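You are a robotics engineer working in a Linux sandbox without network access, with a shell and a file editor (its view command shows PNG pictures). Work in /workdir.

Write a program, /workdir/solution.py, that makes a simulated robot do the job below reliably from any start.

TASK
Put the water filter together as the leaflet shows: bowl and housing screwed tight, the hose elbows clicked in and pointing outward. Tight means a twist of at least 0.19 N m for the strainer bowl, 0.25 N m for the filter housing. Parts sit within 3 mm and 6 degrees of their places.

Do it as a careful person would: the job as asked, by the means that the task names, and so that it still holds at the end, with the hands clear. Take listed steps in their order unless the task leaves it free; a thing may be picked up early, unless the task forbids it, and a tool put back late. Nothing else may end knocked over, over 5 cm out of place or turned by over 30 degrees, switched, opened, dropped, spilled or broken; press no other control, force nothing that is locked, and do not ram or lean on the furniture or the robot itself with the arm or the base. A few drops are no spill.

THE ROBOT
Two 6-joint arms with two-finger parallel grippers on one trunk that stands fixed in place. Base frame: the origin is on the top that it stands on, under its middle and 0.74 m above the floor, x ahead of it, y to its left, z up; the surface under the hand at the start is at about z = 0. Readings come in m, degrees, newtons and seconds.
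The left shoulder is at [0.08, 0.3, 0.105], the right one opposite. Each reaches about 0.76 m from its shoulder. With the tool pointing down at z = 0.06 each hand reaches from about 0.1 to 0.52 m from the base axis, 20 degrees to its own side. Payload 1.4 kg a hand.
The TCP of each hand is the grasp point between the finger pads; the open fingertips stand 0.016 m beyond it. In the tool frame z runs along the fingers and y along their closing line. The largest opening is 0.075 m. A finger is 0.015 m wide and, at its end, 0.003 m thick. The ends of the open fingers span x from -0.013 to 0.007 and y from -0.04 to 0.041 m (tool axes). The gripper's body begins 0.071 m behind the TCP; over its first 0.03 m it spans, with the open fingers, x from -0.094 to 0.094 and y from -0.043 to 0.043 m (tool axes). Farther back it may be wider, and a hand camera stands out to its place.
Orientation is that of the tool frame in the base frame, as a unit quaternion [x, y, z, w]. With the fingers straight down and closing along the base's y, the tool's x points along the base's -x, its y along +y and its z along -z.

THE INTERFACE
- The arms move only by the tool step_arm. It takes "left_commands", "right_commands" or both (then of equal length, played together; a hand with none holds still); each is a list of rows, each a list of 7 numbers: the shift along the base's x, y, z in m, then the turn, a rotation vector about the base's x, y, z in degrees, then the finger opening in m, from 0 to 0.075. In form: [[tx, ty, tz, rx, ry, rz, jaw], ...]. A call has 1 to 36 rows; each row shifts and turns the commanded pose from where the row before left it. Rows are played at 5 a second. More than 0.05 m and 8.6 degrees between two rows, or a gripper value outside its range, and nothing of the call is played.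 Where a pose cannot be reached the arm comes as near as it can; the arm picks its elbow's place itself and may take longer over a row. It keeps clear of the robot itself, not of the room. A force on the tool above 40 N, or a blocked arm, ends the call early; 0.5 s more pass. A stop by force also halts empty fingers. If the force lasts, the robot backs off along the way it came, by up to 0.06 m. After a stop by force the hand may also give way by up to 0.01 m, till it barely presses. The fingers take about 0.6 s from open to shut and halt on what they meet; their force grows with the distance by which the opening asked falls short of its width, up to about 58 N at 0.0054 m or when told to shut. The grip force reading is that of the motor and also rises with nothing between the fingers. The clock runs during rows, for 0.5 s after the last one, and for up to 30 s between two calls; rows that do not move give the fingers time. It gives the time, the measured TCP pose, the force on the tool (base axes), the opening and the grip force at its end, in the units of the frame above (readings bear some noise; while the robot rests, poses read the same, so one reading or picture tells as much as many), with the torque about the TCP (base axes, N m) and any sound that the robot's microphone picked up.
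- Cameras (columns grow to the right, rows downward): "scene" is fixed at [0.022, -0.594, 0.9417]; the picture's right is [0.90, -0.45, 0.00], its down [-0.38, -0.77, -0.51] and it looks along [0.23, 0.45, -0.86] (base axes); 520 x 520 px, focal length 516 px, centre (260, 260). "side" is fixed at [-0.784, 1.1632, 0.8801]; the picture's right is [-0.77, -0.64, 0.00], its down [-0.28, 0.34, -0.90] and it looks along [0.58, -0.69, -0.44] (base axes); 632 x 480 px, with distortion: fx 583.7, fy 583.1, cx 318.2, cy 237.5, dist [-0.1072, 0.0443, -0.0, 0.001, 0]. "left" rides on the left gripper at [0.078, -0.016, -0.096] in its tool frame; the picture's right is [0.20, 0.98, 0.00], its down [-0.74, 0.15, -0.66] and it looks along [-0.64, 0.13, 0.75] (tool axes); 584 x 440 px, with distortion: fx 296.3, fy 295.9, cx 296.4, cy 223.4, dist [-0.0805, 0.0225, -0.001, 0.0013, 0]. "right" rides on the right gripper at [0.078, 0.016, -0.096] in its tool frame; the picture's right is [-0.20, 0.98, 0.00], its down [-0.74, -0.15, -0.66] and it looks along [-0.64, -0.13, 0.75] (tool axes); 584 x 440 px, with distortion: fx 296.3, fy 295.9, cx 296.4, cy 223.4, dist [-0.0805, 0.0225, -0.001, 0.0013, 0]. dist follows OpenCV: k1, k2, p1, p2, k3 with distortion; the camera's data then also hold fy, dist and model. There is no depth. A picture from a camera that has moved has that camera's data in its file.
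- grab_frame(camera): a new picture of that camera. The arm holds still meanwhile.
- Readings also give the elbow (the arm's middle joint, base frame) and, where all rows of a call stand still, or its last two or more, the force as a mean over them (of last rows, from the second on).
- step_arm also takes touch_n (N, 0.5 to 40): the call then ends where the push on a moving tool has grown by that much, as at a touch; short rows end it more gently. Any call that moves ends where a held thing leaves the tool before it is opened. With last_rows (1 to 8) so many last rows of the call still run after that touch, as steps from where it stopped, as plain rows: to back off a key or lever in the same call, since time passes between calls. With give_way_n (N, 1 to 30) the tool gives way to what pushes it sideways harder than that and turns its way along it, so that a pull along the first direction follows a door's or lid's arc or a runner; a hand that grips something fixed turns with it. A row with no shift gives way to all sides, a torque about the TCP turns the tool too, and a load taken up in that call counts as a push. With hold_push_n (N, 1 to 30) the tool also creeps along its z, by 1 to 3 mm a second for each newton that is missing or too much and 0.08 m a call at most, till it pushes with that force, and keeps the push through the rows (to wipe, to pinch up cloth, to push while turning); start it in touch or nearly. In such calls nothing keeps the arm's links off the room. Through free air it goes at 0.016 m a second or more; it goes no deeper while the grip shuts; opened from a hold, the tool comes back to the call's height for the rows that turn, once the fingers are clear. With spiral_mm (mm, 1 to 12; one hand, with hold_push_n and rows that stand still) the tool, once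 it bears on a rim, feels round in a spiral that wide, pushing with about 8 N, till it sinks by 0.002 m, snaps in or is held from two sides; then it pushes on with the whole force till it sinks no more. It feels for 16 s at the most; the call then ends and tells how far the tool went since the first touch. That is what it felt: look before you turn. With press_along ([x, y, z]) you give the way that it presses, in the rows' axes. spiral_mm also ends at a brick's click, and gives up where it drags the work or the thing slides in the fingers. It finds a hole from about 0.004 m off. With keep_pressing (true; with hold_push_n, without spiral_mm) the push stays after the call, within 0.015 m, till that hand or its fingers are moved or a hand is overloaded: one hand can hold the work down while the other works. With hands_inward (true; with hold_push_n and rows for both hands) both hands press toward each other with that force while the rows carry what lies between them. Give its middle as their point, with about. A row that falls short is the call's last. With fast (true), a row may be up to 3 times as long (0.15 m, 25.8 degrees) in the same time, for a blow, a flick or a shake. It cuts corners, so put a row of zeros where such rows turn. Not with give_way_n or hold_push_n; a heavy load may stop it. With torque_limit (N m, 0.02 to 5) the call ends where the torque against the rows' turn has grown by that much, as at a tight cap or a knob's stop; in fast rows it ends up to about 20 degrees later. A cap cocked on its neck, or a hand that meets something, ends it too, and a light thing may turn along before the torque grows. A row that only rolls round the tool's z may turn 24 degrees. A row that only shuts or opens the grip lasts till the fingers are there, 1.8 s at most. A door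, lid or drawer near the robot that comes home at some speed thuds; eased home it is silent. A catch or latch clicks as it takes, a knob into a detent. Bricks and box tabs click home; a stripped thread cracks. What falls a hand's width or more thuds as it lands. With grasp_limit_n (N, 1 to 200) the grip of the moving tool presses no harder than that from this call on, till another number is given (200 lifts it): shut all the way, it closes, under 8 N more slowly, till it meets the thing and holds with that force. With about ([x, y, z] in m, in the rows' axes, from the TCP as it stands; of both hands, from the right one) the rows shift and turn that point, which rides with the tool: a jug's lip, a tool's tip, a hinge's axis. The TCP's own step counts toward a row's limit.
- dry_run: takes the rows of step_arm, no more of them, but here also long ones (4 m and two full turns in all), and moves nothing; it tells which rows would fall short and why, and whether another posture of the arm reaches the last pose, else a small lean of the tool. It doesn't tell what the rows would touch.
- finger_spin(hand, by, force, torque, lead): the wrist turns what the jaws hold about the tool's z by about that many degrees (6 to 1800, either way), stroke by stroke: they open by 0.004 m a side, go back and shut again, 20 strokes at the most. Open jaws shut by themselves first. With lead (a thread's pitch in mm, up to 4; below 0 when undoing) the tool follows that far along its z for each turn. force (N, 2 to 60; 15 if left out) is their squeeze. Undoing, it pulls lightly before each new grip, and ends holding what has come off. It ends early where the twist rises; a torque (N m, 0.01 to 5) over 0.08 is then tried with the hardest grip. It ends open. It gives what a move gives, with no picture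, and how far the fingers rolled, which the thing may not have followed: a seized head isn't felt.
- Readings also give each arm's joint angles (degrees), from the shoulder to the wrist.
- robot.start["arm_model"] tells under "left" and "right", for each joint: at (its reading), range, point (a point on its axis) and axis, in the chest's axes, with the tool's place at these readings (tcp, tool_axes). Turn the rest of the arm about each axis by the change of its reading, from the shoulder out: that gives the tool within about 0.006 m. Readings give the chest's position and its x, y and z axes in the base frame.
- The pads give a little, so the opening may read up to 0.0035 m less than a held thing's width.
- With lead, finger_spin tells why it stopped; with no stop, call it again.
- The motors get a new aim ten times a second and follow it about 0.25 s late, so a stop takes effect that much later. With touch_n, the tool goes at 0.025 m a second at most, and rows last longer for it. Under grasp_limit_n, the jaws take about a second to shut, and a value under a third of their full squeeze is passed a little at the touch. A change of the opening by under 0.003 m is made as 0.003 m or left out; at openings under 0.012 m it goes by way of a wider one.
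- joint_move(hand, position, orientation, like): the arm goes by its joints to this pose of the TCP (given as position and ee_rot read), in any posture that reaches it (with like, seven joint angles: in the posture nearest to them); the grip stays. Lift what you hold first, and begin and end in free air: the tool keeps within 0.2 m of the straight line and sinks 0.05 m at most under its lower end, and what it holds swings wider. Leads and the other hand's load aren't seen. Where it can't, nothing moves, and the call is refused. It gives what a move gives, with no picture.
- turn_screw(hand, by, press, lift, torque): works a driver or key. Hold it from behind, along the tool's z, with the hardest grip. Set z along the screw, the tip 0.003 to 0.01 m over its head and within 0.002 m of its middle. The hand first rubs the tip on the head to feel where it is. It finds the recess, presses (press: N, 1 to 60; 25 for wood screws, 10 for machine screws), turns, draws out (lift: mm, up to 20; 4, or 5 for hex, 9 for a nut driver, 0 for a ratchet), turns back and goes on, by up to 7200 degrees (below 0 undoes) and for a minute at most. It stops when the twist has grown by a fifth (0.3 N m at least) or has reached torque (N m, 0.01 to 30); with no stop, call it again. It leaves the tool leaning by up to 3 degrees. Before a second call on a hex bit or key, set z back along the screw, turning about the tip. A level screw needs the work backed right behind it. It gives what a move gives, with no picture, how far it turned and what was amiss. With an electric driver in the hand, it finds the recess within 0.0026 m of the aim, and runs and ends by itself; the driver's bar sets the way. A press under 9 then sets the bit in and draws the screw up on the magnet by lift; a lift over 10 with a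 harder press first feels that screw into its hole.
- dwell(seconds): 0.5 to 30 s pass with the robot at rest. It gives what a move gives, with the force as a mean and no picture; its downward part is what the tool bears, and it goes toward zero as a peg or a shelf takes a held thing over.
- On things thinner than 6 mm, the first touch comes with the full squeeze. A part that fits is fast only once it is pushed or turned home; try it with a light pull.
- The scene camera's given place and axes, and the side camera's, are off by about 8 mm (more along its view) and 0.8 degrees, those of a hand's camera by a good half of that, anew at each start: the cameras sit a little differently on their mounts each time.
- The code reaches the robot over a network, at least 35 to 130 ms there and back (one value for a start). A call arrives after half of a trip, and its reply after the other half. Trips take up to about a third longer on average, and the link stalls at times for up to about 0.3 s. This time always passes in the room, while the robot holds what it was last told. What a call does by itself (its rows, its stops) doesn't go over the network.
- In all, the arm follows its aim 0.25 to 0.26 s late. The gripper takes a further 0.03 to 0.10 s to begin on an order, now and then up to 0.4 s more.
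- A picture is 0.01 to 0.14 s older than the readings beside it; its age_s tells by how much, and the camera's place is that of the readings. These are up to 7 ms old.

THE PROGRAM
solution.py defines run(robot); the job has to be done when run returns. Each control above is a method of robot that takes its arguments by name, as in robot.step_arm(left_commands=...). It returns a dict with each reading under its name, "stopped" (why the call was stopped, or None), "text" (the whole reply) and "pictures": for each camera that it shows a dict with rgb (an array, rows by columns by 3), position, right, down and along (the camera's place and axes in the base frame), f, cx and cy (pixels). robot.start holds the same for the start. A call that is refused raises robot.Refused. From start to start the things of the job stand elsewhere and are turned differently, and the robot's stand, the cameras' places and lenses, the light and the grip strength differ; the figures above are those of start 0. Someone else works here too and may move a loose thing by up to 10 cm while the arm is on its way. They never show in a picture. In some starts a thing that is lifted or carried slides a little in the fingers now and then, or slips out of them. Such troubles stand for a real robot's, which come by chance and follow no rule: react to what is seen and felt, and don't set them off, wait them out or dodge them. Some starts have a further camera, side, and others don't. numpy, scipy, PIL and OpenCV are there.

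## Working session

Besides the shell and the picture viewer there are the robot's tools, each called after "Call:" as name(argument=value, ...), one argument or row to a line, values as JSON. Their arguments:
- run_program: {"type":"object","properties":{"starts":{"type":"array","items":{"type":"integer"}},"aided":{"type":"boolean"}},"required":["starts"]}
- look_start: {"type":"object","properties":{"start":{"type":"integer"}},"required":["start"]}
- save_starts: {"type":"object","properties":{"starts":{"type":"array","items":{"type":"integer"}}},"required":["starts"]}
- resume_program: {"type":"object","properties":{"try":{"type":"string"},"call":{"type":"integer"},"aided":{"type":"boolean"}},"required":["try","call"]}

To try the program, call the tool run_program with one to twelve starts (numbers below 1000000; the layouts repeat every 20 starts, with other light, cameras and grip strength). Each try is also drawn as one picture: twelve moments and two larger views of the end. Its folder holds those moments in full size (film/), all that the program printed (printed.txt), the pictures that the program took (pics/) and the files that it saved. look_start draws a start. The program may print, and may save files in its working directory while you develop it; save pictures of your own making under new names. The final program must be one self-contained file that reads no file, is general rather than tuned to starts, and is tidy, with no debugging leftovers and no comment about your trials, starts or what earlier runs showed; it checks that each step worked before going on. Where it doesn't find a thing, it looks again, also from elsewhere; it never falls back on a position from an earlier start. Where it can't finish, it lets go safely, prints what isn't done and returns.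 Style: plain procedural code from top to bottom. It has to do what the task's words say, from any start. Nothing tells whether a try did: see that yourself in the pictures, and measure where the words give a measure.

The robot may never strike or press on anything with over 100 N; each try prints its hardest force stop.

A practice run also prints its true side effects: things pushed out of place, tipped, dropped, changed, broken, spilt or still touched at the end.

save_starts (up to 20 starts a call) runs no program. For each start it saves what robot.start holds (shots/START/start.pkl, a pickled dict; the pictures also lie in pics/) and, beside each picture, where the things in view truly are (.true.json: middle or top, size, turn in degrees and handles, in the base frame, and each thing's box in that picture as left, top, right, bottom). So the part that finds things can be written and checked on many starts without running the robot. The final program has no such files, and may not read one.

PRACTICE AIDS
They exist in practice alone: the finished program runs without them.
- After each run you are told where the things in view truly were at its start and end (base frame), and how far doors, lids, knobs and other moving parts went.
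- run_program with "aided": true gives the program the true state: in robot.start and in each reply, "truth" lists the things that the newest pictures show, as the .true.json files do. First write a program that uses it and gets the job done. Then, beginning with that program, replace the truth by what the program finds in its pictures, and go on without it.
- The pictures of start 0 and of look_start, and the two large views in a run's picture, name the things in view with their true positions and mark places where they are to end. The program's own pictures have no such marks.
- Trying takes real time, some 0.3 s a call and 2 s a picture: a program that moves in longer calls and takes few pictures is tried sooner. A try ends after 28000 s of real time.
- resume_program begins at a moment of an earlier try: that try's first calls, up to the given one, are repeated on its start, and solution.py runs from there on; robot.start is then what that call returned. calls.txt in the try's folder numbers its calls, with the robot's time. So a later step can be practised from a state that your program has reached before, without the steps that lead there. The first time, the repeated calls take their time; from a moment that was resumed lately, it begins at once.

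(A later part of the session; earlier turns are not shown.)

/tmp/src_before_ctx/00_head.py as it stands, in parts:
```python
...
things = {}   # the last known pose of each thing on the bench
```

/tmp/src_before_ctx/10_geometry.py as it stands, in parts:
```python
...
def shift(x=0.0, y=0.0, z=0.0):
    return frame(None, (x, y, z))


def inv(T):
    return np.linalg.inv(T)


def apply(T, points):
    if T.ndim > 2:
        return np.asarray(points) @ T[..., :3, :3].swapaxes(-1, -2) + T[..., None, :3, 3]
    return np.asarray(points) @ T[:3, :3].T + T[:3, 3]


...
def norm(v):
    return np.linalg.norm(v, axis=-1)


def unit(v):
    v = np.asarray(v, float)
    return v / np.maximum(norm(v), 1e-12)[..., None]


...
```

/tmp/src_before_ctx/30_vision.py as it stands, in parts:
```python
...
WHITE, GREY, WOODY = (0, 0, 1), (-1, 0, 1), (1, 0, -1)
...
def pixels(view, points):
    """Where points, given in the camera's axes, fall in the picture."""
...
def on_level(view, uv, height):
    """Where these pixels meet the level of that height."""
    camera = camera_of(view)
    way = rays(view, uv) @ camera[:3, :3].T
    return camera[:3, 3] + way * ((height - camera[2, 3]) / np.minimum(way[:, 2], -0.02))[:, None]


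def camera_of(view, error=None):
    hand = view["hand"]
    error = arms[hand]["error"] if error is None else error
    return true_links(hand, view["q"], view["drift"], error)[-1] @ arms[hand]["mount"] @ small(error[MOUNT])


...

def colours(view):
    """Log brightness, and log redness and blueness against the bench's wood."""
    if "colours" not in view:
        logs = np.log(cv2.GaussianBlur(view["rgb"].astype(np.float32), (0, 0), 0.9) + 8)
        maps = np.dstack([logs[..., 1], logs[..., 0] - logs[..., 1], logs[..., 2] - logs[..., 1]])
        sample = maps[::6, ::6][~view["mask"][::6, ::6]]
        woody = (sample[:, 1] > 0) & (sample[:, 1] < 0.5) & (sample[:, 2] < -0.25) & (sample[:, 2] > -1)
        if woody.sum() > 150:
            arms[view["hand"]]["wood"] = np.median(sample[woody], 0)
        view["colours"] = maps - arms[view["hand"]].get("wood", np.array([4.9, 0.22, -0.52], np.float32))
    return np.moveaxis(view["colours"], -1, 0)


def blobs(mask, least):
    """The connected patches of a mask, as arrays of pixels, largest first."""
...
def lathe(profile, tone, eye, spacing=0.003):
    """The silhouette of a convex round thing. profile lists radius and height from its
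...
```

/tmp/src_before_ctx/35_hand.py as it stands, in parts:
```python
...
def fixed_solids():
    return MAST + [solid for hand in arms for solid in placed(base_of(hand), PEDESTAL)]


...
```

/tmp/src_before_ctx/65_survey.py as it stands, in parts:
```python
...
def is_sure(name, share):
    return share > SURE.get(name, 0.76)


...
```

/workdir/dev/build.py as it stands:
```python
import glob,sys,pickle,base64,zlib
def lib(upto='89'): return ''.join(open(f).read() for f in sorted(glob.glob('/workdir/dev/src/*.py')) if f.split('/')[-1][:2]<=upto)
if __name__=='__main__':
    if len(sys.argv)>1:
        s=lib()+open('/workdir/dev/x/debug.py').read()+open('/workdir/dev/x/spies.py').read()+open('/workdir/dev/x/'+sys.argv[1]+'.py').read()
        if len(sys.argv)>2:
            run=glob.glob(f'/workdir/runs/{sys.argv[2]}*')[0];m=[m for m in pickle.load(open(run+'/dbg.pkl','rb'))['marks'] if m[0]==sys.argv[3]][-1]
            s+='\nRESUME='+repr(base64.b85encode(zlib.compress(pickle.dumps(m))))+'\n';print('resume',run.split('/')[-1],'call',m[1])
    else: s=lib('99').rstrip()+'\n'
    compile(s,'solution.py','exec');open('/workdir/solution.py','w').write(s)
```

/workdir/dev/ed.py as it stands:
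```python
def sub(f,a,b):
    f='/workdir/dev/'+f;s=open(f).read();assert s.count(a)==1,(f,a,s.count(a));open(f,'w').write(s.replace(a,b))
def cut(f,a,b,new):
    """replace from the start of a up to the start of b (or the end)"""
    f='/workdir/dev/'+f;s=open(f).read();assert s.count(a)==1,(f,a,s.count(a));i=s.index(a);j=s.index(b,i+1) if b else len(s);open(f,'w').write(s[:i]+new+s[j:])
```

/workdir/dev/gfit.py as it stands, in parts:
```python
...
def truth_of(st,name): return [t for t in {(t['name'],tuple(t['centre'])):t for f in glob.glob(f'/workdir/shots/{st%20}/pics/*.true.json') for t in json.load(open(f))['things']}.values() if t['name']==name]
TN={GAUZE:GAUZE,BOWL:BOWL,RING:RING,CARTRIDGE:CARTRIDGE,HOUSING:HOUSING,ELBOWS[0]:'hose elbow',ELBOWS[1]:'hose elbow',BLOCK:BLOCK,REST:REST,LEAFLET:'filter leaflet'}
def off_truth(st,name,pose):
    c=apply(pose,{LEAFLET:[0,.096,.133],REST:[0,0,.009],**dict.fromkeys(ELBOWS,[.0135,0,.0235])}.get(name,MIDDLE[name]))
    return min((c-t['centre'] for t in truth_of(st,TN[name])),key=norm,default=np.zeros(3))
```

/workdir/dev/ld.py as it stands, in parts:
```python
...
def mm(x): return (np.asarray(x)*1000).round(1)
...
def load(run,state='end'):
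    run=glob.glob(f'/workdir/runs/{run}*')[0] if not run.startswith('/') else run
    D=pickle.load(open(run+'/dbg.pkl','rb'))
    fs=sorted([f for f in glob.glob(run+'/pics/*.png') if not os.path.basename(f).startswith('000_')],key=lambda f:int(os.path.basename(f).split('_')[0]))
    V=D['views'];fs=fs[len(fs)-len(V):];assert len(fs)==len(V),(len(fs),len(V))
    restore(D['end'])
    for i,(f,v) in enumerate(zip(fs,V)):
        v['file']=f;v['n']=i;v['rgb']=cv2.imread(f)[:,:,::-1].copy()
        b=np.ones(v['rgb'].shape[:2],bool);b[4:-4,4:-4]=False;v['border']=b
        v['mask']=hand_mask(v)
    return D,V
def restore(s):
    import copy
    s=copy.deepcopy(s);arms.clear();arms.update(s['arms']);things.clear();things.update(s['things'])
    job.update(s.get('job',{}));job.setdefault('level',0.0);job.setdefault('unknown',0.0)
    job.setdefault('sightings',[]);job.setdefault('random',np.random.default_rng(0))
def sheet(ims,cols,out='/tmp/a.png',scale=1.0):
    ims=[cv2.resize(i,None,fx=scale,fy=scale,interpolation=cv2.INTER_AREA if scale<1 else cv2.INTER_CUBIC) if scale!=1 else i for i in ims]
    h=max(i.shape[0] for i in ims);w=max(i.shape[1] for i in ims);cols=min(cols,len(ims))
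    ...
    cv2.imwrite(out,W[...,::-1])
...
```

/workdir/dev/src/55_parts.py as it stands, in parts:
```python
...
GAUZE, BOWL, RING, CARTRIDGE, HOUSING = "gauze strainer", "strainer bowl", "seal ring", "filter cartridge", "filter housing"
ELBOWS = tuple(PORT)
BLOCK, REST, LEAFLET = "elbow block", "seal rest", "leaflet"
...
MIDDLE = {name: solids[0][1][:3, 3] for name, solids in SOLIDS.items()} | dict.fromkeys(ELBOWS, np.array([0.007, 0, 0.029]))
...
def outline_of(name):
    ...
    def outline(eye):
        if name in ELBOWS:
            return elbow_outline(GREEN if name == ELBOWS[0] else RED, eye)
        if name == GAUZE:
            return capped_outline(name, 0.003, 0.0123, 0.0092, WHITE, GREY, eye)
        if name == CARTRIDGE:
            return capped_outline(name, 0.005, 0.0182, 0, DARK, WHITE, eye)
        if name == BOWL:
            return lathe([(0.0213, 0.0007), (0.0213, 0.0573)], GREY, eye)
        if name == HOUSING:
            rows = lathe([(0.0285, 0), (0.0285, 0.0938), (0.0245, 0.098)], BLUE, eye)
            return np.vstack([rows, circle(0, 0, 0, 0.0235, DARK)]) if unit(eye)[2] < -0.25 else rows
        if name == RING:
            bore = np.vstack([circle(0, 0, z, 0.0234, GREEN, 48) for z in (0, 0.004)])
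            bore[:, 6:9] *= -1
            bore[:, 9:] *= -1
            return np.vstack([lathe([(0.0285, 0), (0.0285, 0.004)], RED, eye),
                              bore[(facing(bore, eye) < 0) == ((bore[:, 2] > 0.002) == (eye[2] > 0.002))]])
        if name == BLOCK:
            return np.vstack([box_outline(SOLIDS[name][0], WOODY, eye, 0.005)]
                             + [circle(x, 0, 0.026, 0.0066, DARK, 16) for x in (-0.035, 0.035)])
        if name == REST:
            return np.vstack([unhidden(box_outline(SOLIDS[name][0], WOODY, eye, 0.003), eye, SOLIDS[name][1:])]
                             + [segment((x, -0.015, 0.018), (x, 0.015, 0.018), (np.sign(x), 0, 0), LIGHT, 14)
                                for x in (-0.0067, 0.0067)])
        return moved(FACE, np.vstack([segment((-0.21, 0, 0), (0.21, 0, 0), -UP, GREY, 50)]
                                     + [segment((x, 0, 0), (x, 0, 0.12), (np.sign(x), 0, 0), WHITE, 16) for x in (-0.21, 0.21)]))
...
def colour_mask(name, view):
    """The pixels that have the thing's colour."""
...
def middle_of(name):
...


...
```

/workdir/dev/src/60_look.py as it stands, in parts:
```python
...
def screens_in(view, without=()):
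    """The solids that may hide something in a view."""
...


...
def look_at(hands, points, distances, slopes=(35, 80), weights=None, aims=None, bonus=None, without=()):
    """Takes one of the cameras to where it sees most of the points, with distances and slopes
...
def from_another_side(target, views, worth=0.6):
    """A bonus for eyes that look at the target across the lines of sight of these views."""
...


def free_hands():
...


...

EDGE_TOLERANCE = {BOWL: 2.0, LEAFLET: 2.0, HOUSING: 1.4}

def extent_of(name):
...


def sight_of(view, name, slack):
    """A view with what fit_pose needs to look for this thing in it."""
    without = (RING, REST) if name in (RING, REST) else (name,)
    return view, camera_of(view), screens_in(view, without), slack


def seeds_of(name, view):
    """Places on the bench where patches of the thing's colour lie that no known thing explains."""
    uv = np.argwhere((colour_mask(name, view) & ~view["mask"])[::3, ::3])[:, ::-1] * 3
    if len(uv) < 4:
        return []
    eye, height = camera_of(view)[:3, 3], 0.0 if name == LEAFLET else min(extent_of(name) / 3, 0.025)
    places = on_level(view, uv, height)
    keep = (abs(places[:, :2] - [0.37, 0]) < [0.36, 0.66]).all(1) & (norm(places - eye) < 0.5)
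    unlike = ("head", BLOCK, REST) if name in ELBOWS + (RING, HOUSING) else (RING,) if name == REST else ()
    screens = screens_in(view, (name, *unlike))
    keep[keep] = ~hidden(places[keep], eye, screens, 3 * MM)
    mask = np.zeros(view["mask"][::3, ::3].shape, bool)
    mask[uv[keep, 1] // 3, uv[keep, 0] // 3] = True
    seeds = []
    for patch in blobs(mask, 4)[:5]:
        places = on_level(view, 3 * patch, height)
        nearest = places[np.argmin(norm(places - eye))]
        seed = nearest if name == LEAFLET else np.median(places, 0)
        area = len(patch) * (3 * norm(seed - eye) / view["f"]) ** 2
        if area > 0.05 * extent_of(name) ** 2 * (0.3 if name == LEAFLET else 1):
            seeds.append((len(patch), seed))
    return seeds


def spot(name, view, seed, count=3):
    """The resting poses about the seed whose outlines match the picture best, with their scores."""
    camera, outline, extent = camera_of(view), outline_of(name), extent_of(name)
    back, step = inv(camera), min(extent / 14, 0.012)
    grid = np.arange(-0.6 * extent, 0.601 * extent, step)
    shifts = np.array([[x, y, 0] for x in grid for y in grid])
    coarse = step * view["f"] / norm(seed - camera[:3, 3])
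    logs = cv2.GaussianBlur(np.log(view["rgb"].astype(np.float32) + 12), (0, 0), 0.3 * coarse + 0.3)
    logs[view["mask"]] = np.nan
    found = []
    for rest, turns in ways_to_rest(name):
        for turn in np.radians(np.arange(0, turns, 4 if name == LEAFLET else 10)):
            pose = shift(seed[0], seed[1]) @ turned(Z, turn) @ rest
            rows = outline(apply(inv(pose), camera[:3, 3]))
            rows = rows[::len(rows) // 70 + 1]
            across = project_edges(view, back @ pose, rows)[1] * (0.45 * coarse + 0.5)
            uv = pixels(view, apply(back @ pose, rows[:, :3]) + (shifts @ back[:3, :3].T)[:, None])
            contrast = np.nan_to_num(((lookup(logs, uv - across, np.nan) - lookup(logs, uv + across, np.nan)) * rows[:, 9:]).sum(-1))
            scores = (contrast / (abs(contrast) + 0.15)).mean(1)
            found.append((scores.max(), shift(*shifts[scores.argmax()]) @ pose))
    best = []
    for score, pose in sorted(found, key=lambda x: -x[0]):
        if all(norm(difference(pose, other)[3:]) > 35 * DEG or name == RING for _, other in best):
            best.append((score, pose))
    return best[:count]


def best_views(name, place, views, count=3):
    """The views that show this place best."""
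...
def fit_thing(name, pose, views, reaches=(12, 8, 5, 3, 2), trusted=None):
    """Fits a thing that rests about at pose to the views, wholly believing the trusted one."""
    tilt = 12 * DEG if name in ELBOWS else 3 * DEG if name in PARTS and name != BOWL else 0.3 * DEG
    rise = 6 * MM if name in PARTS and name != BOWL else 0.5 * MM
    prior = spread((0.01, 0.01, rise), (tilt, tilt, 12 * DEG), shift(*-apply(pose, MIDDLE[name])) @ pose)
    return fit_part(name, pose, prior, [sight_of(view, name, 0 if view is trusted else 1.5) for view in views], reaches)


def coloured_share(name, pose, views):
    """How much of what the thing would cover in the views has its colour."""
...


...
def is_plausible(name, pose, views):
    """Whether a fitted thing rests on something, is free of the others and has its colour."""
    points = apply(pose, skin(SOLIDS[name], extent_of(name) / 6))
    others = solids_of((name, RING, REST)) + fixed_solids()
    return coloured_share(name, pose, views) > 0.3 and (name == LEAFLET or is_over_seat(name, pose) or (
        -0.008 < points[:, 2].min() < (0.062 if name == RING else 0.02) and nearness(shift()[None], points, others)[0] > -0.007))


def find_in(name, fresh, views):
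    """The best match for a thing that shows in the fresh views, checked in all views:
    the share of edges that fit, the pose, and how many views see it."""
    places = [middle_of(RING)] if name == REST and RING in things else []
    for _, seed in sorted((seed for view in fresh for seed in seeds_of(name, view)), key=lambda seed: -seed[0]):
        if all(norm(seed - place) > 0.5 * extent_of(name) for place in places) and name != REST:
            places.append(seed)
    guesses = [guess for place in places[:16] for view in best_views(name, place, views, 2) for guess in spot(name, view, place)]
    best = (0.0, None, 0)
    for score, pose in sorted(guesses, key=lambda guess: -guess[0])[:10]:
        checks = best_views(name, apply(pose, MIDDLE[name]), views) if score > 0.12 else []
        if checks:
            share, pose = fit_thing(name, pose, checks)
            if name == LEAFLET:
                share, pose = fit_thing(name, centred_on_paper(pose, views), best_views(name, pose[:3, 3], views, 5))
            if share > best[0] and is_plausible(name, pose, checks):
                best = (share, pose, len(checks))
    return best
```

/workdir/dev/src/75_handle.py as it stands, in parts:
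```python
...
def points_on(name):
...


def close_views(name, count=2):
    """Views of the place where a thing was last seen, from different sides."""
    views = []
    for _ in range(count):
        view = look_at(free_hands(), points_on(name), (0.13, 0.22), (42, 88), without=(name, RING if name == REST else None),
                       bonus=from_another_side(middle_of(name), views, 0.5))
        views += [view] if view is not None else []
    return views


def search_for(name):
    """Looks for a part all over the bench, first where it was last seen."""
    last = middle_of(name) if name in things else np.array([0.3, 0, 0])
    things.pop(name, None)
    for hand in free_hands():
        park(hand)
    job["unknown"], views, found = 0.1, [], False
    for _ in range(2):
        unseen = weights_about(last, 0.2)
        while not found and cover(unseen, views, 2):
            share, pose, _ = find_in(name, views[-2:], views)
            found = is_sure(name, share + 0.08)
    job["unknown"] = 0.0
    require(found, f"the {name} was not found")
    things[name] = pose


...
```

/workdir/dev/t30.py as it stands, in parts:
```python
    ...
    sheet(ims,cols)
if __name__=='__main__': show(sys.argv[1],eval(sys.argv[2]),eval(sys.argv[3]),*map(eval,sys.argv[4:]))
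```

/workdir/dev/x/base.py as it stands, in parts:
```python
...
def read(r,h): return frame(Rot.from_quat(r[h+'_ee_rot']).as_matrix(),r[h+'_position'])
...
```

View /tmp/a.png

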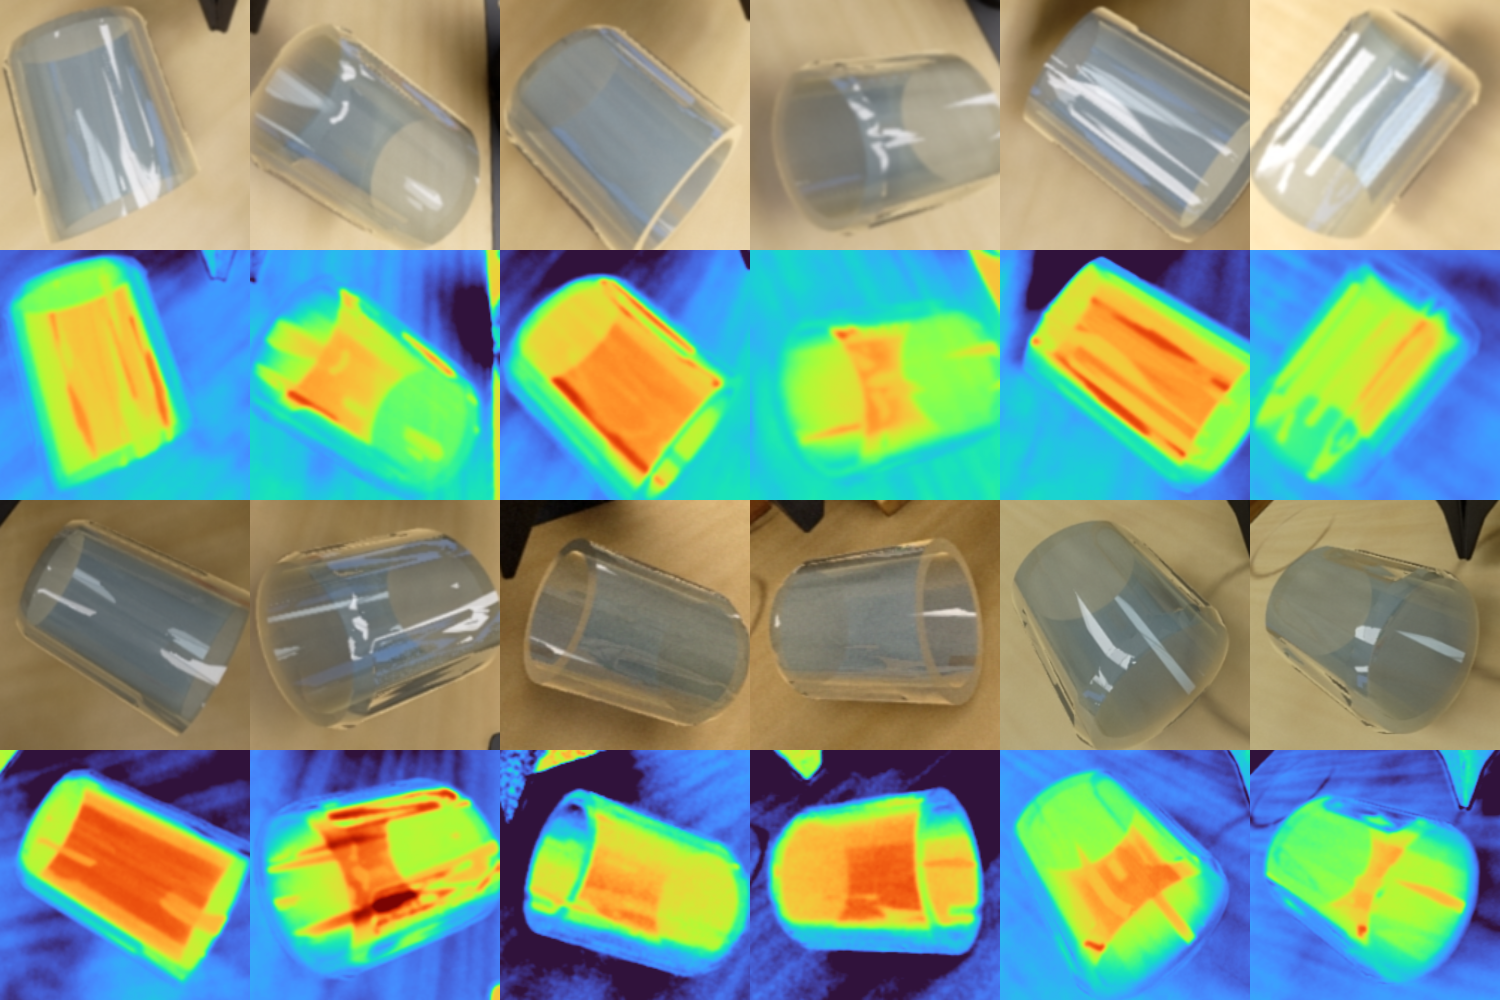

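```bash
cd /workdir/dev; cat > t33.py <<'E'
exec(open('/workdir/dev/gfit.py').read())
def reduced(view, factor):
    rgb = cv2.resize(view["rgb"], None, fx=factor, fy=factor, interpolation=cv2.INTER_AREA)
    mask = cv2.resize(view["mask"].astype(np.uint8), rgb.shape[1::-1], interpolation=cv2.INTER_NEAREST) > 0
    return dict(view, rgb=rgb, mask=mask, f=view["f"] * factor, fy=view["fy"] * factor,
                cx=(view["cx"] + 0.5) * factor - 0.5, cy=(view["cy"] + 0.5) * factor - 0.5)
rng=np.random.default_rng(0)
sets=[]
for run,n0,ns in (('020_start4',49,range(49,65)),('011',3,range(0,5)),('010_start1',None,None),('009_start3',None,None),('007_start8',None,None)):
    D,V=load(run)
    st=V[n0]['state'] if n0 else D['end'];restore(st)
    if BOWL not in things: print(run,'no bowl');continue
    vs=[v for v in (V if ns is None else [V[k] for k in ns]) if best_views(BOWL,middle_of(BOWL),[v]) and norm(camera_of(v)[:3,3]-middle_of(BOWL))<0.33]
    sets.append((run,st,vs))
for D0,R,tol in ((0.0,0.0213,2.0),(0.3,0.0213,1.5),(0.4,0.0213,1.2),(0.4,0.0205,1.2),(0.5,0.0205,1.0),(0.5,0.0213,1.0)):
    EDGE_TOLERANCE[BOWL]=tol
    outline_of=lambda name:(lambda eye:lathe([(R, 0.0007), (R, 0.0573)], GREY, eye))
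    print('--',D0,R,tol)
    for run,st,vs in sets:
        restore(st);P=[];S=[];rep=[]
        for v in vs:
            d=norm(camera_of(v)[:3,3]-middle_of(BOWL));w=reduced(v,min(d/D0,1)) if D0 else v
            ps=[]
            for k in range(4):
                sh,p=fit_thing(BOWL,shift(*rng.normal(0,0.003,2))@things[BOWL],[w],(8,5,3,2) if D0 else (12,8,5,3,2),trusted=w);ps.append((sh,*apply(p,MIDDLE[BOWL])[:2]))
            ps=np.array(ps);S.append(np.median(ps[:,0]));P.append(np.median(ps[:,1:],0));rep.append(norm(ps[:,1:].std(0)))
        print(run,'share',np.round(S,2),'scatter',mm(np.std(P,0)),'repeat',mm(np.mean(rep)))
E
python3 t33.py
```

```text
007_start8 no bowl
-- 0.0 0.0213 2.0
020_start4 share [0.19 0.17 0.52 0.7  0.47 0.05 0.76 0.33 0.65 0.88 0.34 0.1  0.18 0.55 0.71] scatter [3.5 3.1] repeat 2.4
011 share [0.82 0.65 0.76 0.61 0.49] scatter [1.  1.1] repeat 0.6
010_start1 share [0.67 0.88 0.59 0.76 0.48 0.47 0.4  0.47 0.32] scatter [1.8 2.9] repeat 1.2
009_start3 share [0.32 0.22 0.81 0.23 0.1  0.64 0.78 0.08 0.01 0.56 0.76 0.26 0.16 0.8  0.01 0.15 0.2 ] scatter [8.8 6.4] repeat 4.5
-- 0.3 0.0213 1.5
020_start4 share [0.62 0.23 0.46 0.73 0.43 0.07 0.76 0.66 0.76 0.92 0.4  0.21 0.28 0.62 0.71] scatter [4. 3.] repeat 2.9
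011 share [0.9  0.74 0.85 0.58 0.72] scatter [0.9 1.1] repeat 0.5
010_start1 share [0.72 0.86 0.48 0.91 0.8  0.8  0.66 0.54 0.73] scatter [1.3 2. ] repeat 0.4
009_start3 share [0.01 0.12 0.84 0.18 0.01 0.62 0.8  0.06 0.01 0.31 0.73 0.09 0.02 0.79 0.01 0.01 0.09] scatter [6.3 4.1] repeat 4.4
-- 0.4 0.0213 1.2
020_start4 share [0.63 0.34 0.55 0.71 0.47 0.2  0.78 0.78 0.71 0.81 0.68 0.74 0.35 0.65 0.73] scatter [3.2 3. ] repeat 1.3
011 share [0.87 0.78 0.79 0.64 0.73] scatter [1.1 1. ] repeat 0.1
010_start1 share [0.81 0.82 0.48 0.91 0.79 0.77 0.69 0.58 0.72] scatter [1.3 2.6] repeat 0.1
009_start3 share [0.22 0.17 0.81 0.16 0.16 0.55 0.8  0.09 0.   0.37 0.69 0.19 0.02 0.79 0.01 0.01 0.08] scatter [6.9 5.4] repeat 4.4
-- 0.4 0.0205 1.2
020_start4 share [0.45 0.31 0.65 0.74 0.45 0.37 0.81 0.8  0.76 0.81 0.83 0.75 0.27 0.69 0.73] scatter [2.6 3.4] repeat 0.3
011 share [0.78 0.74 0.81 0.89 0.75] scatter [2.  1.6] repeat 0.9
010_start1 share [0.69 0.88 0.48 0.44 0.78 0.81 0.72 0.52 0.76] scatter [1.2 2.6] repeat 0.2
009_start3 share [0.01 0.25 0.81 0.09 0.07 0.56 0.81 0.11 0.01 0.36 0.73 0.22 0.01 0.79 0.01 0.15 0.09] scatter [6.9 5.7] repeat 5.2
-- 0.5 0.0205 1.0
020_start4 share [0.56 0.32 0.78 0.82 0.67 0.42 0.81 0.72 0.78 0.66 0.76 0.79 0.38 0.85 0.54] scatter [2.7 4.6] repeat 0.4
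011 share [0.78 0.71 0.76 0.78 0.78] scatter [1.7 1.4] repeat 0.5
010_start1 share [0.74 0.88 0.48 0.52 0.74 0.7  0.78 0.52 0.78] scatter [1.3 2.6] repeat 0.1
009_start3 share [0.3  0.27 0.77 0.21 0.2  0.53 0.81 0.14 0.   0.64 0.71 0.25 0.02 0.78 0.01 0.52 0.17] scatter [7.2 5.7] repeat 4.0
-- 0.5 0.0213 1.0
020_start4 share [0.77 0.31 0.58 0.75 0.66 0.32 0.78 0.7  0.72 0.79 0.8  0.72 0.3  0.71 0.45] scatter [2.6 3.2] repeat 0.8
011 share [0.8  0.78 0.74 0.72 0.68] scatter [1.7 1.2] repeat 0.5
010_start1 share [0.77 0.73 0.44 0.77 0.75 0.74 0.71 0.52 0.66] scatter [1.4 2.5] repeat 0.5
009_start3 share [0.   0.18 0.81 0.23 0.17 0.53 0.8  0.12 0.   0.76 0.73 0.28 0.03 0.76 0.01 0.46 0.15] scatter [7.5 6.7] repeat 3.9
```

```bash
cd /workdir/dev; python3 - <<'E'
from ed import *
sub('src/30_vision.py','def colours(view):','''def reduced(view, factor):
    """The view with a smaller picture."""
    rgb = cv2.resize(view["rgb"], None, fx=factor, fy=factor, interpolation=cv2.INTER_AREA)
    mask = cv2.resize(view["mask"].astype(np.uint8), rgb.shape[1::-1], interpolation=cv2.INTER_NEAREST) > 0
    return dict(view, rgb=rgb, mask=mask, f=view["f"] * factor, fy=view["fy"] * factor,
                cx=(view["cx"] + 0.5) * factor - 0.5, cy=(view["cy"] + 0.5) * factor - 0.5)


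def colours(view):''')
cut('src/60_look.py','def sight_of(','def seeds_of(','''def sight_of(view, name, pose, slack):
    """A view with what fit_pose needs to look for a thing at this pose. The clear bowl's
    tint fades toward its outline, and makes an edge only in a small picture."""
    camera, screens = camera_of(view), screens_in(view, (RING, REST) if name in (RING, REST) else (name,))
    factor = min(norm((camera - pose)[:3, 3]) / 0.45, 1) if name == BOWL else 1
    return reduced(view, factor), camera, screens, slack


''')
sub('src/60_look.py','[sight_of(view, name, 0 if view is trusted else 1.5) for view in views]','[sight_of(view, name, pose, 0 if view is trusted else 2.5) for view in views]')
sub('src/60_look.py','{BOWL: 2.0, LEAFLET','{BOWL: 1.3, LEAFLET')
sub('src/55_parts.py','lathe([(0.0213, 0.0007), (0.0213, 0.0573)]','lathe([(0.021, 0.0007), (0.021, 0.0573)]')
cut('src/75_handle.py','def close_views(','def search_for(','''def close_views(name, count=2):
    """Views of the place where a thing was last seen, from different sides; of the bowl, across its axis."""
    def bonus(hand, q, eyes):
        along = abs(unit(eyes - middle_of(name)) @ things[name][:3, 2])
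        return from_another_side(middle_of(name), views, 0.5)(hand, q, eyes) - 0.8 * along * (name == BOWL)

    views = []
    for _ in range(count):
        view = look_at(free_hands(), points_on(name), (0.13, 0.22), (42, 88), without=(name, RING if name == REST else None), bonus=bonus)
        views += [view] if view is not None else []
    return views


''')
E
cat t10.py; for r in 020_start4 020_start5 009_start3 010_start1 007_start8 007_start2; do (python3 t10.py $r > /tmp/o_$r.txt 2>&1 &) ; done; nproc; sleep 100; tail -n 12 /tmp/o_0*.txt
```

```text
exec(open('/workdir/dev/gfit.py').read())
import time,re
for run in sys.argv[1:]:
    st=int(run.split('start')[1]);D,V=load(run);L=[]
    for n in list(things):
        if n!='head': del things[n]
    V=V[:int(os.environ.get('N',999))]
    for name in (LEAFLET,HOUSING,RING,REST,BLOCK)+ELBOWS+(CARTRIDGE,GAUZE,BOWL):
        t=time.time();sh,pose,n=find_in(name,V,V)
        if pose is not None and is_sure(name,sh): things[name]=pose
        L.append(f"{name[-7:]} {sh:.2f}/{n} {np.rint(off_truth(st,name,pose)*1000).astype(int) if pose is not None else None} {time.time()-t:.0f}s")
    print(st,len(V),' | '.join(L))
2
==> /tmp/o_007_start2.txt <==
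Traceback (most recent call last):
  File "/workdir/dev/t10.py", line 9, in <module>
    t=time.time();sh,pose,n=find_in(name,V,V)
                            ~~~~~~~^^^^^^^^^^
  File "<string>", line 1350, in find_in
  File "<string>", line 1350, in <genexpr>
  File "<string>", line 1243, in seeds_of
  File "<string>", line 1152, in screens_in
KeyError: 'robot'

==> /tmp/o_007_start8.txt <==
Traceback (most recent call last):
  File "/workdir/dev/t10.py", line 9, in <module>
    t=time.time();sh,pose,n=find_in(name,V,V)
                            ~~~~~~~^^^^^^^^^^
  File "<string>", line 1350, in find_in
  File "<string>", line 1350, in <genexpr>
  File "<string>", line 1243, in seeds_of
  File "<string>", line 1152, in screens_in
KeyError: 'robot'

==> /tmp/o_009_start3.txt <==
3 79 leaflet 0.99/3 [-14  11   1] 19s | housing 0.96/3 [-9  8 -4] 3s | al ring 0.94/3 [-10   6  -2] 1s | al rest 0.80/3 [-9  7  0] 5s | w block 0.97/3 [-21   7   0] 10s | n elbow 0.98/3 [-17   8  -3] 8s | e elbow 0.31/3 [  33 -856   20] 24s | rtridge 0.90/3 [-12   6   0] 7s | trainer 0.41/3 [-226  223    3] 7s | er bowl 0.75/3 [-20   6   0] 6s

==> /tmp/o_010_start1.txt <==
1 52 leaflet 0.92/3 [  3 -18   0] 9s | housing 0.92/3 [ -7 -10  -6] 3s | al ring 0.95/3 [-6 -5  0] 1s | al rest 0.93/3 [-6 -5  0] 2s | w block 0.97/3 [  9 -11   0] 6s | n elbow 0.92/3 [ 0 -6  0] 16s | e elbow 0.94/3 [ 7 -6  1] 26s | rtridge 0.93/3 [  1 -12  -2] 10s | trainer 0.68/3 [  4 -12  -1] 9s | er bowl 0.76/3 [16 -8  0] 5s

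==> /tmp/o_020_start4.txt <==
4 65 leaflet 0.89/3 [11 -6  0] 18s | housing 0.98/3 [ 1 -4 -2] 3s | al ring 0.92/3 [ 2  1 -1] 1s | al rest 0.00/0 None 2s | w block 1.00/3 [14 -6  0] 9s | n elbow 0.92/3 [ 8 -6 -1] 7s | e elbow 0.81/3 [11 -1  1] 24s | rtridge 0.03/3 [-105   38  -17] 10s | trainer 0.86/3 [14 -8  0] 9s | er bowl 0.73/3 [16  1  0] 5s

==> /tmp/o_020_start5.txt <==
5 31 leaflet 1.00/3 [-2  3  0] 10s | housing 0.97/1 [-5  4 -5] 0s | al ring 0.92/3 [-3  2 -1] 0s | al rest 0.84/3 [-3  2  0] 1s | w block 0.98/3 [-6  2  0] 6s | n elbow 0.89/3 [-7  2  0] 4s | e elbow 0.90/3 [-9  3 -3] 20s | rtridge 0.90/2 [-4  4 -2] 9s | trainer 0.92/3 [-6  3  0] 9s | er bowl 0.78/3 [-9 10  0] 7s
```

```bash
cd /workdir/dev; cat > t34.py <<'E'
exec(open('/workdir/dev/gfit.py').read())
def probe(run,names,N=999):
    st=int(run.split('start')[1]);D,V=load(run);V=V[:N]
    if N<999: restore([m for m in D['marks'] if m[0]=='survey'][0][2])
    print(run,list(things))
    for name in names:
        t=truth_of(st,TN[name]);print(name,[x['centre'] for x in t],'known',middle_of(name) if name in things else None)
        if name in things:
            vs=best_views(name,middle_of(name),V);print('  views',[v['n'] for v in vs],'fit',round(fit_thing(name,things[name],vs)[0],2),'single',[round(fit_thing(name,things[name],[v])[0],2) for v in vs],is_plausible(name,things[name],vs),coloured_share(name,things[name],vs))
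            p=things.pop(name);seeds=sorted((s for v in V for s in seeds_of(name,v)),key=lambda s:-s[0]);print('  seeds',[(k,s[0],int(norm(s[1]-apply(p,MIDDLE[name]))*1000)) for k,s in enumerate(seeds) if norm(s[1]-apply(p,MIDDLE[name]))<0.05][:6],len(seeds))
            r=find_in(name,V,V);print('  find',round(r[0],2));things[name]=p
probe('020_start4',[REST,CARTRIDGE],42);probe('009_start3',[ELBOWS[1],GAUZE]);probe('010_start1',[GAUZE])
E
python3 t34.py; cat /workdir/runs/009_start3/printed.txt | head -30
```

```text
020_start4 ['head', 'leaflet', 'filter housing', 'seal ring', 'seal rest', 'elbow block', 'green elbow', 'orange elbow', 'filter cartridge', 'gauze strainer', 'strainer bowl']
seal rest [[0.167, -0.253, 0.009]] known [ 0.1703 -0.2521  0.0038]
  views [30, 39, 32] fit 0.91 single [0.91, 0.93, 0.96] False 0.264750378214826
  seeds [(9, 326, 42), (16, 237, 39), (22, 197, 45), (30, 165, 48), (32, 163, 39), (36, 138, 48)] 125
  find 0.0
filter cartridge [[0.169, -0.136, 0.04]] known [ 0.1735 -0.1347  0.0388]
  views [15, 24, 30] fit 0.94 single [1.0, 0.88, 0.98] True 0.36809815950920244
  seeds [(18, 458, 18), (23, 404, 27), (31, 317, 28), (34, 300, 35), (55, 151, 28), (109, 40, 23)] 129
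  find 0.94
009_start3 ['head', 'filter housing', 'seal ring', 'seal rest', 'elbow block', 'green elbow', 'orange elbow', 'strainer bowl']
orange elbow [[0.464, 0.355, 0.008], [0.15, 0.452, 0.008]] known [0.1335 0.4631 0.0068]
  views [57, 31, 69] fit 0.91 single [0.93, 0.93, 0.92] True 0.6434782608695652
  seeds [(33, 142, 11), (42, 110, 11), (51, 95, 15), (53, 92, 11), (62, 78, 13), (66, 75, 13)] 172
  find 0.31
gauze strainer [[0.463, 0.234, 0.02]] known None
010_start1 ['head', 'leaflet', 'filter housing', 'seal ring', 'seal rest', 'elbow block', 'green elbow', 'orange elbow', 'filter cartridge', 'gauze strainer', 'strainer bowl']
gauze strainer [[0.453, 0.143, 0.02]] known [0.3512 0.0393 0.0744]
  views [44, 9, 31] fit 0.42 single [0.4, 0.15, 0.69] True 0.9345200254291164
  seeds [] 130
  find 0.68
leaflet 0.00/0 4s | housing 0.93/3 1s | al ring 0.97/3 1s | al rest 0.83/3 1s | w block 0.95/3 3s | n elbow 0.95/3 6s | e elbow 0.83/3 8s | rtridge 0.73/3 4s | trainer 0.40/3 3s | er bowl 0.63/3 3s | leaflet 0.00/0 5s | rtridge 0.33/3 4s | trainer 0.46/3 4s | leaflet 0.00/0 6s | rtridge 0.32/3 5s | trainer 0.50/3 4s | leaflet 0.00/0 7s | rtridge 0.34/3 5s | trainer 0.57/3 5s | 
views 79 sightings 24 cpu 127
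```

```bash
cd /workdir/dev; cat > t35.py <<'E'
exec(open('/workdir/dev/gfit.py').read())
def masks(items,out='/tmp/a.png',size=230):
    ims=[]
    for run,name,place,k in items:
        D,V=load(run)
        for n in list(things):
            if n==name: del things[n]
        for v in best_views(name,np.array(place),V,k):
            c=pixels(v,apply(inv(camera_of(v)),np.array(place)));s=int(2*extent_of(name)*v['f']/norm(camera_of(v)[:3,3]-place))
            m=colour_mask(name,v);im=v['rgb'].copy();im[m]=(255,0,255)
            l,r,b=[cv2.getRectSubPix(np.ascontiguousarray(x),(5,5),tuple(map(float,c))).mean() for x in colours(v)]
            t=np.vstack([cv2.resize(cv2.getRectSubPix(x,(s,s),tuple(map(float,c))),(size,size))[::-1,::-1] for x in (v['rgb'],im)]).copy()
            cv2.putText(t,f"{v['n']} {l:.2f} {r:.2f} {b:.2f}",(3,16),0,0.55,(255,255,255),2);ims.append(t)
    sheet(ims,7,out)
if __name__=='__main__':
    masks([('020_start4',REST,(0.17,-0.252,0.009),3),('020_start4',CARTRIDGE,(0.1735,-0.1347,0.04),3),('009_start3',GAUZE,(0.445,0.241,0.02),5),('009_start3',ELBOWS[1],(0.1335,0.4631,0.007),3)])
E
python3 t35.py && echo ok
```

```text
ok
```

View /tmp/a.png

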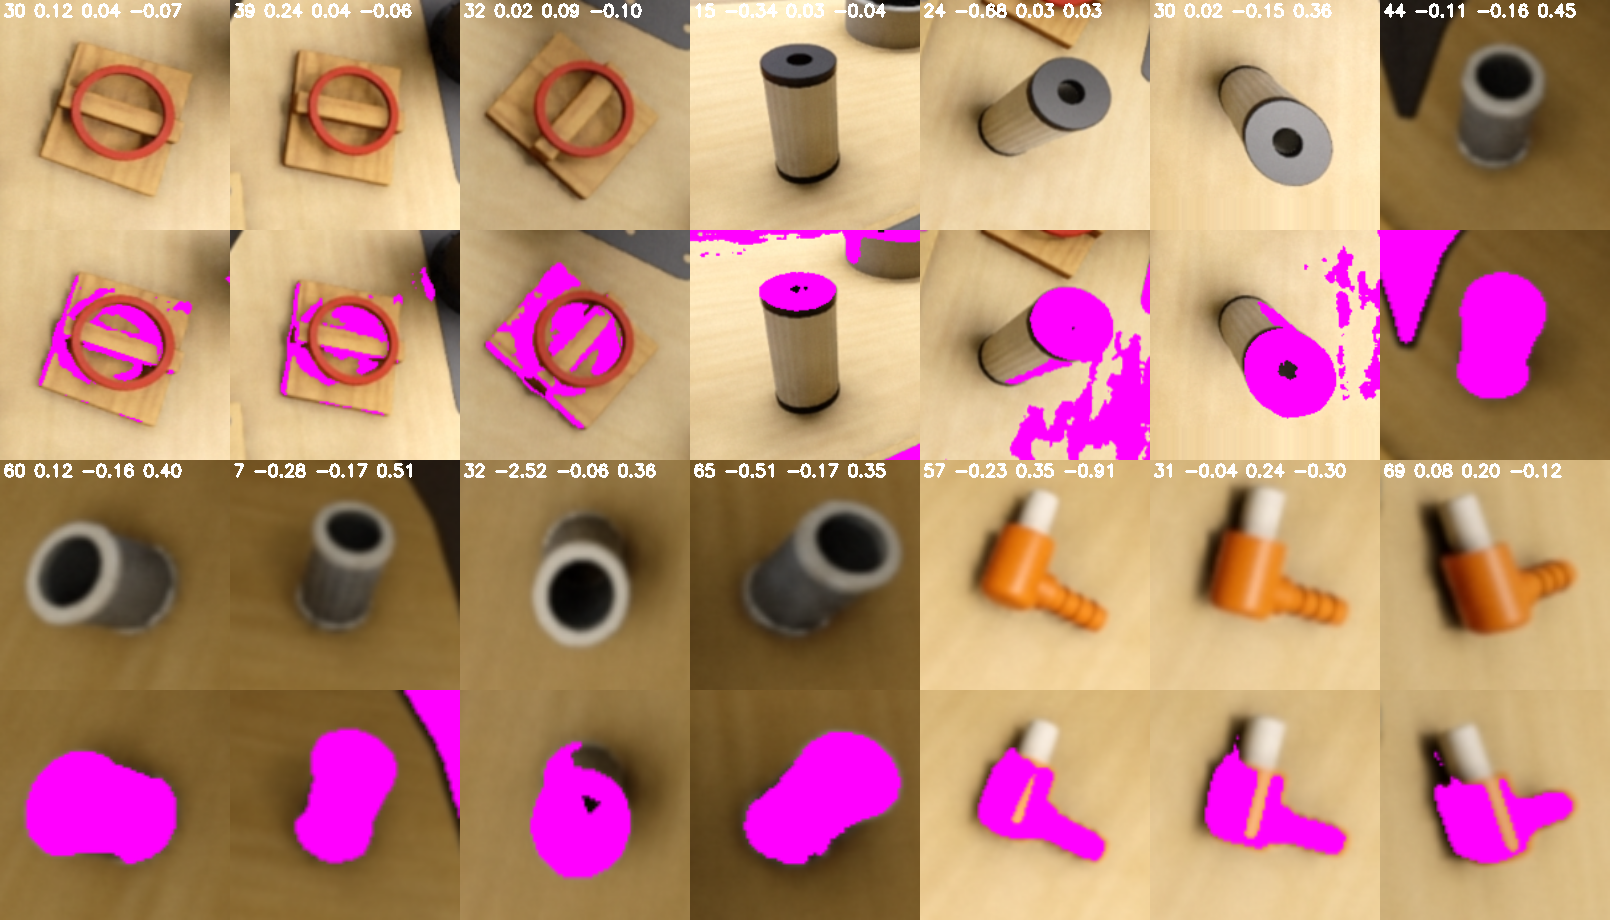

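```bash
cd /workdir/dev; python3 - <<'E'
from ed import *
sub('src/60_look.py','''    """Places on the bench where patches of the thing's colour lie that no known thing explains."""''','''    """Places on the bench where patches of the thing's colour lie that no known thing
    explains, each with how well its size suits the thing."""''')
cut('src/60_look.py','    for patch in blobs(mask, 4)[:5]:','def spot(','''    for patch in blobs(mask, 4)[:12]:
        places = on_level(view, 3 * patch, height)
        seed = places[np.argmin(norm(places - eye))] if name == LEAFLET else np.median(places, 0)
        area = len(patch) * (3 * norm(seed - eye) / view["f"] / extent_of(name)) ** 2
        length = np.ptp(places, axis=0).max() / extent_of(name)
        if area > (0.015 if name == LEAFLET else 0.05):
            seeds.append((math.exp(-math.log(area / 0.4) ** 2 / 2 - max(length - 1.2, 0) ** 2), seed))
    return seeds


def likely_places(name, views):
    """The places where the views agree best that the thing may be."""
    seeds = [seed for view in views for seed in seeds_of(name, view)]
    worth, places = np.array([seed[0] for seed in seeds]), np.array([seed[1] for seed in seeds]).reshape(-1, 3)
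    near = norm(places[:, None] - places) < 0.5 * extent_of(name)
    chosen = []
    while worth.any() and len(chosen) < 16:
        k = np.argmax(worth * (near @ worth))
        chosen.append(places[k])
        worth[near[k]] = 0
    return chosen


''')
cut('src/60_look.py','    places = [middle_of(RING)] if name == REST','    best = (0.0, None, 0)','''    places = [middle_of(RING)] if name == REST and RING in things else likely_places(name, fresh)
    guesses = [guess for place in places for view in best_views(name, place, views, 2) for guess in spot(name, view, place)]
''')
sub('src/60_look.py','coloured_share(name, pose, views) > 0.3','coloured_share(name, pose, views) > 0.15')
sub('ld.py',"v['border']=b\n","v['border']=b;v.setdefault('robot',fixed_solids())\n")
E
cat > t10.py <<'E'
exec(open('/workdir/dev/gfit.py').read())
import time,re
for run in sys.argv[1:]:
    st=int(run.split('start')[1]);D,V=load(run);L=[]
    m=[m for m in D.get('marks',[]) if m[0]=='survey']
    if m: V=[v for v in V if v['call']<=m[0][1]]
    for n in list(things):
        if n!='head': del things[n]
    V=V[:int(os.environ.get('N',999))]
    for name in (LEAFLET,HOUSING,RING,REST,BLOCK)+ELBOWS+(CARTRIDGE,GAUZE,BOWL):
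        t=time.time();sh,pose,n=find_in(name,V,V)
        rank=[k for k,p in enumerate(likely_places(name,V)) if pose is not None and norm(p-apply(pose,MIDDLE[name]))<0.7*extent_of(name)][:1]
        if pose is not None and is_sure(name,sh): things[name]=pose
        L.append(f"{name[-7:]} {sh:.2f}/{n} {rank} {int(norm(off_truth(st,name,pose))*1000) if pose is not None else None} {time.time()-t:.0f}s")
    print(st,len(V),' | '.join(L),flush=True)
E
(python3 t10.py 020_start4 009_start3 007_start8 007_start12 > /tmp/o1.txt 2>&1 &); python3 t10.py 020_start5 010_start1 010_start0 007_start2 > /tmp/o2.txt 2>&1; sleep 20; cat /tmp/o1.txt /tmp/o2.txt
```

```text
4 42 leaflet 0.89/3 [0] 12 7s | housing 0.98/3 [0] 4 1s | al ring 0.92/3 [0] 2 0s | al rest 0.91/3 [0] 2 1s | w block 0.97/3 [0] 15 3s | n elbow 0.96/3 [0] 9 2s | e elbow 0.92/3 [1] 10 9s | rtridge 0.96/3 [3] 4 6s | trainer 0.92/3 [0] 16 6s | er bowl 0.71/2 [6] 9 5s
3 79 leaflet 0.99/3 [0] 17 9s | housing 0.96/3 [0] 13 1s | al ring 0.94/3 [0] 11 1s | al rest 0.80/3 [0] 11 2s | w block 0.96/3 [0] 21 6s | n elbow 0.98/3 [0] 19 3s | e elbow 0.91/3 [2] 21 10s | rtridge 0.90/3 [1] 13 8s | trainer 0.97/3 [0] 17 8s | er bowl 0.73/3 [0] 21 7s
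8 58 leaflet 0.95/3 [0] 16 3s | housing 1.00/3 [0] 22 1s | al ring 0.99/3 [0] 8 0s | al rest 0.93/3 [0] 8 1s | w block 0.93/3 [0] 8 2s | n elbow 0.96/3 [0] 5 2s | e elbow 0.10/3 [13] 391 8s | rtridge 0.88/3 [8] 10 4s | trainer 0.97/3 [0] 9 4s | er bowl 0.84/3 [1] 9 3s
5 31 leaflet 1.00/3 [0] 3 5s | housing 0.97/1 [0] 8 0s | al ring 0.92/3 [0] 4 0s | al rest 0.83/3 [0] 3 1s | w block 0.98/3 [0] 6 3s | n elbow 0.90/3 [1] 7 3s | e elbow 0.90/3 [4] 9 10s | rtridge 0.90/2 [6] 5 5s | trainer 0.91/3 [0] 6 5s | er bowl 0.79/3 [0] 13 5s
1 33 leaflet 0.95/3 [0] 17 4s | housing 0.95/3 [0] 15 1s | al ring 0.95/3 [0] 7 0s | al rest 0.93/3 [0] 7 1s | w block 0.98/3 [0] 12 2s | n elbow 0.91/3 [0] 6 2s | e elbow 0.94/3 [2] 9 10s | rtridge 0.96/3 [0] 11 4s | trainer 0.95/3 [0] 12 4s | er bowl 0.75/3 [1] 15 4s
0 32 leaflet 1.00/3 [0] 5 5s | housing 0.98/3 [0] 8 1s | al ring 0.94/3 [0] 5 1s | al rest 0.90/3 [0] 5 1s | w block 0.95/3 [0] 5 3s | n elbow 1.00/2 [3] 7 2s | e elbow 0.93/3 [0] 5 10s | rtridge 0.88/2 [6] 4 5s | trainer 0.88/3 [0] 6 5s | er bowl 0.79/3 [0] 9 4s
2 44 leaflet 1.00/3 [0] 2 4s | housing 1.00/3 [0] 9 1s | al ring 0.96/3 [0] 8 0s | al rest 0.92/3 [0] 8 1s | w block 0.92/3 [1] 18 2s | n elbow 0.98/3 [0] 12 2s | e elbow 0.97/3 [1] 17 9s | rtridge 0.89/3 [1] 9 3s | trainer 0.89/3 [0] 9 3s | er bowl 0.75/3 [0] 8 3s
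```

```bash
cd /workdir/dev; cat /tmp/o1.txt | tail -1 | cut -c1-200; python3 - <<'E'
exec(open('/workdir/dev/t35.py').read().split("if __name__")[0])
for st in range(20):
    print(st,[(t['centre'],t['size']) for t in truth_of(st,'hose elbow') if t['centre'][2]>0.0095])
t=[t for t in truth_of(8,'hose elbow')];print(t)
c=max((t['centre'] for t in t),key=lambda c:c[2])
masks([('007_start8',ELBOWS[1],np.array(c)+[0.004,0.003,0],7)])
E
```

```text
12 58 leaflet 1.00/3 [0] 14 4s | housing 0.95/3 [0] 13 1s | al ring 0.96/3 [0] 6 0s | al rest 0.87/3 [0] 7 1s | w block 0.99/3 [0] 7 3s | n elbow 0.95/3 [1] 4 3s | e elbow 0.94/3 [1] 11 9s | rtridge 0
0 [([0.219, 0.08, 0.014], [0.048, 0.021, 0.047])]
1 []
2 [([0.345, -0.021, 0.013], [0.048, 0.021, 0.047])]
3 []
4 []
5 []
6 []
7 []
8 [([0.266, 0.175, 0.013], [0.048, 0.021, 0.047]), ([0.26, 0.373, 0.031], [0.048, 0.021, 0.047])]
9 []
10 []
11 []
12 []
13 []
14 [([0.415, 0.271, 0.014], [0.048, 0.021, 0.047])]
15 []
16 [([0.268, 0.141, 0.013], [0.048, 0.021, 0.047])]
17 []
18 [([0.435, 0.072, 0.012], [0.048, 0.021, 0.047])]
19 [([0.278, 0.033, 0.013], [0.048, 0.021, 0.047])]
[{'name': 'hose elbow', 'centre': [0.266, 0.175, 0.013], 'size': [0.048, 0.021, 0.047], 'yaw': 131.0, 'tilt': 90, 'foot_top_z': [-0.002, 0.028]}, {'name': 'hose elbow', 'centre': [0.26, 0.373, 0.031], 'size': [0.048, 0.021, 0.047], 'yaw': 24.0, 'tilt': 3, 'foot_top_z': [0.006, 0.056]}]
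```

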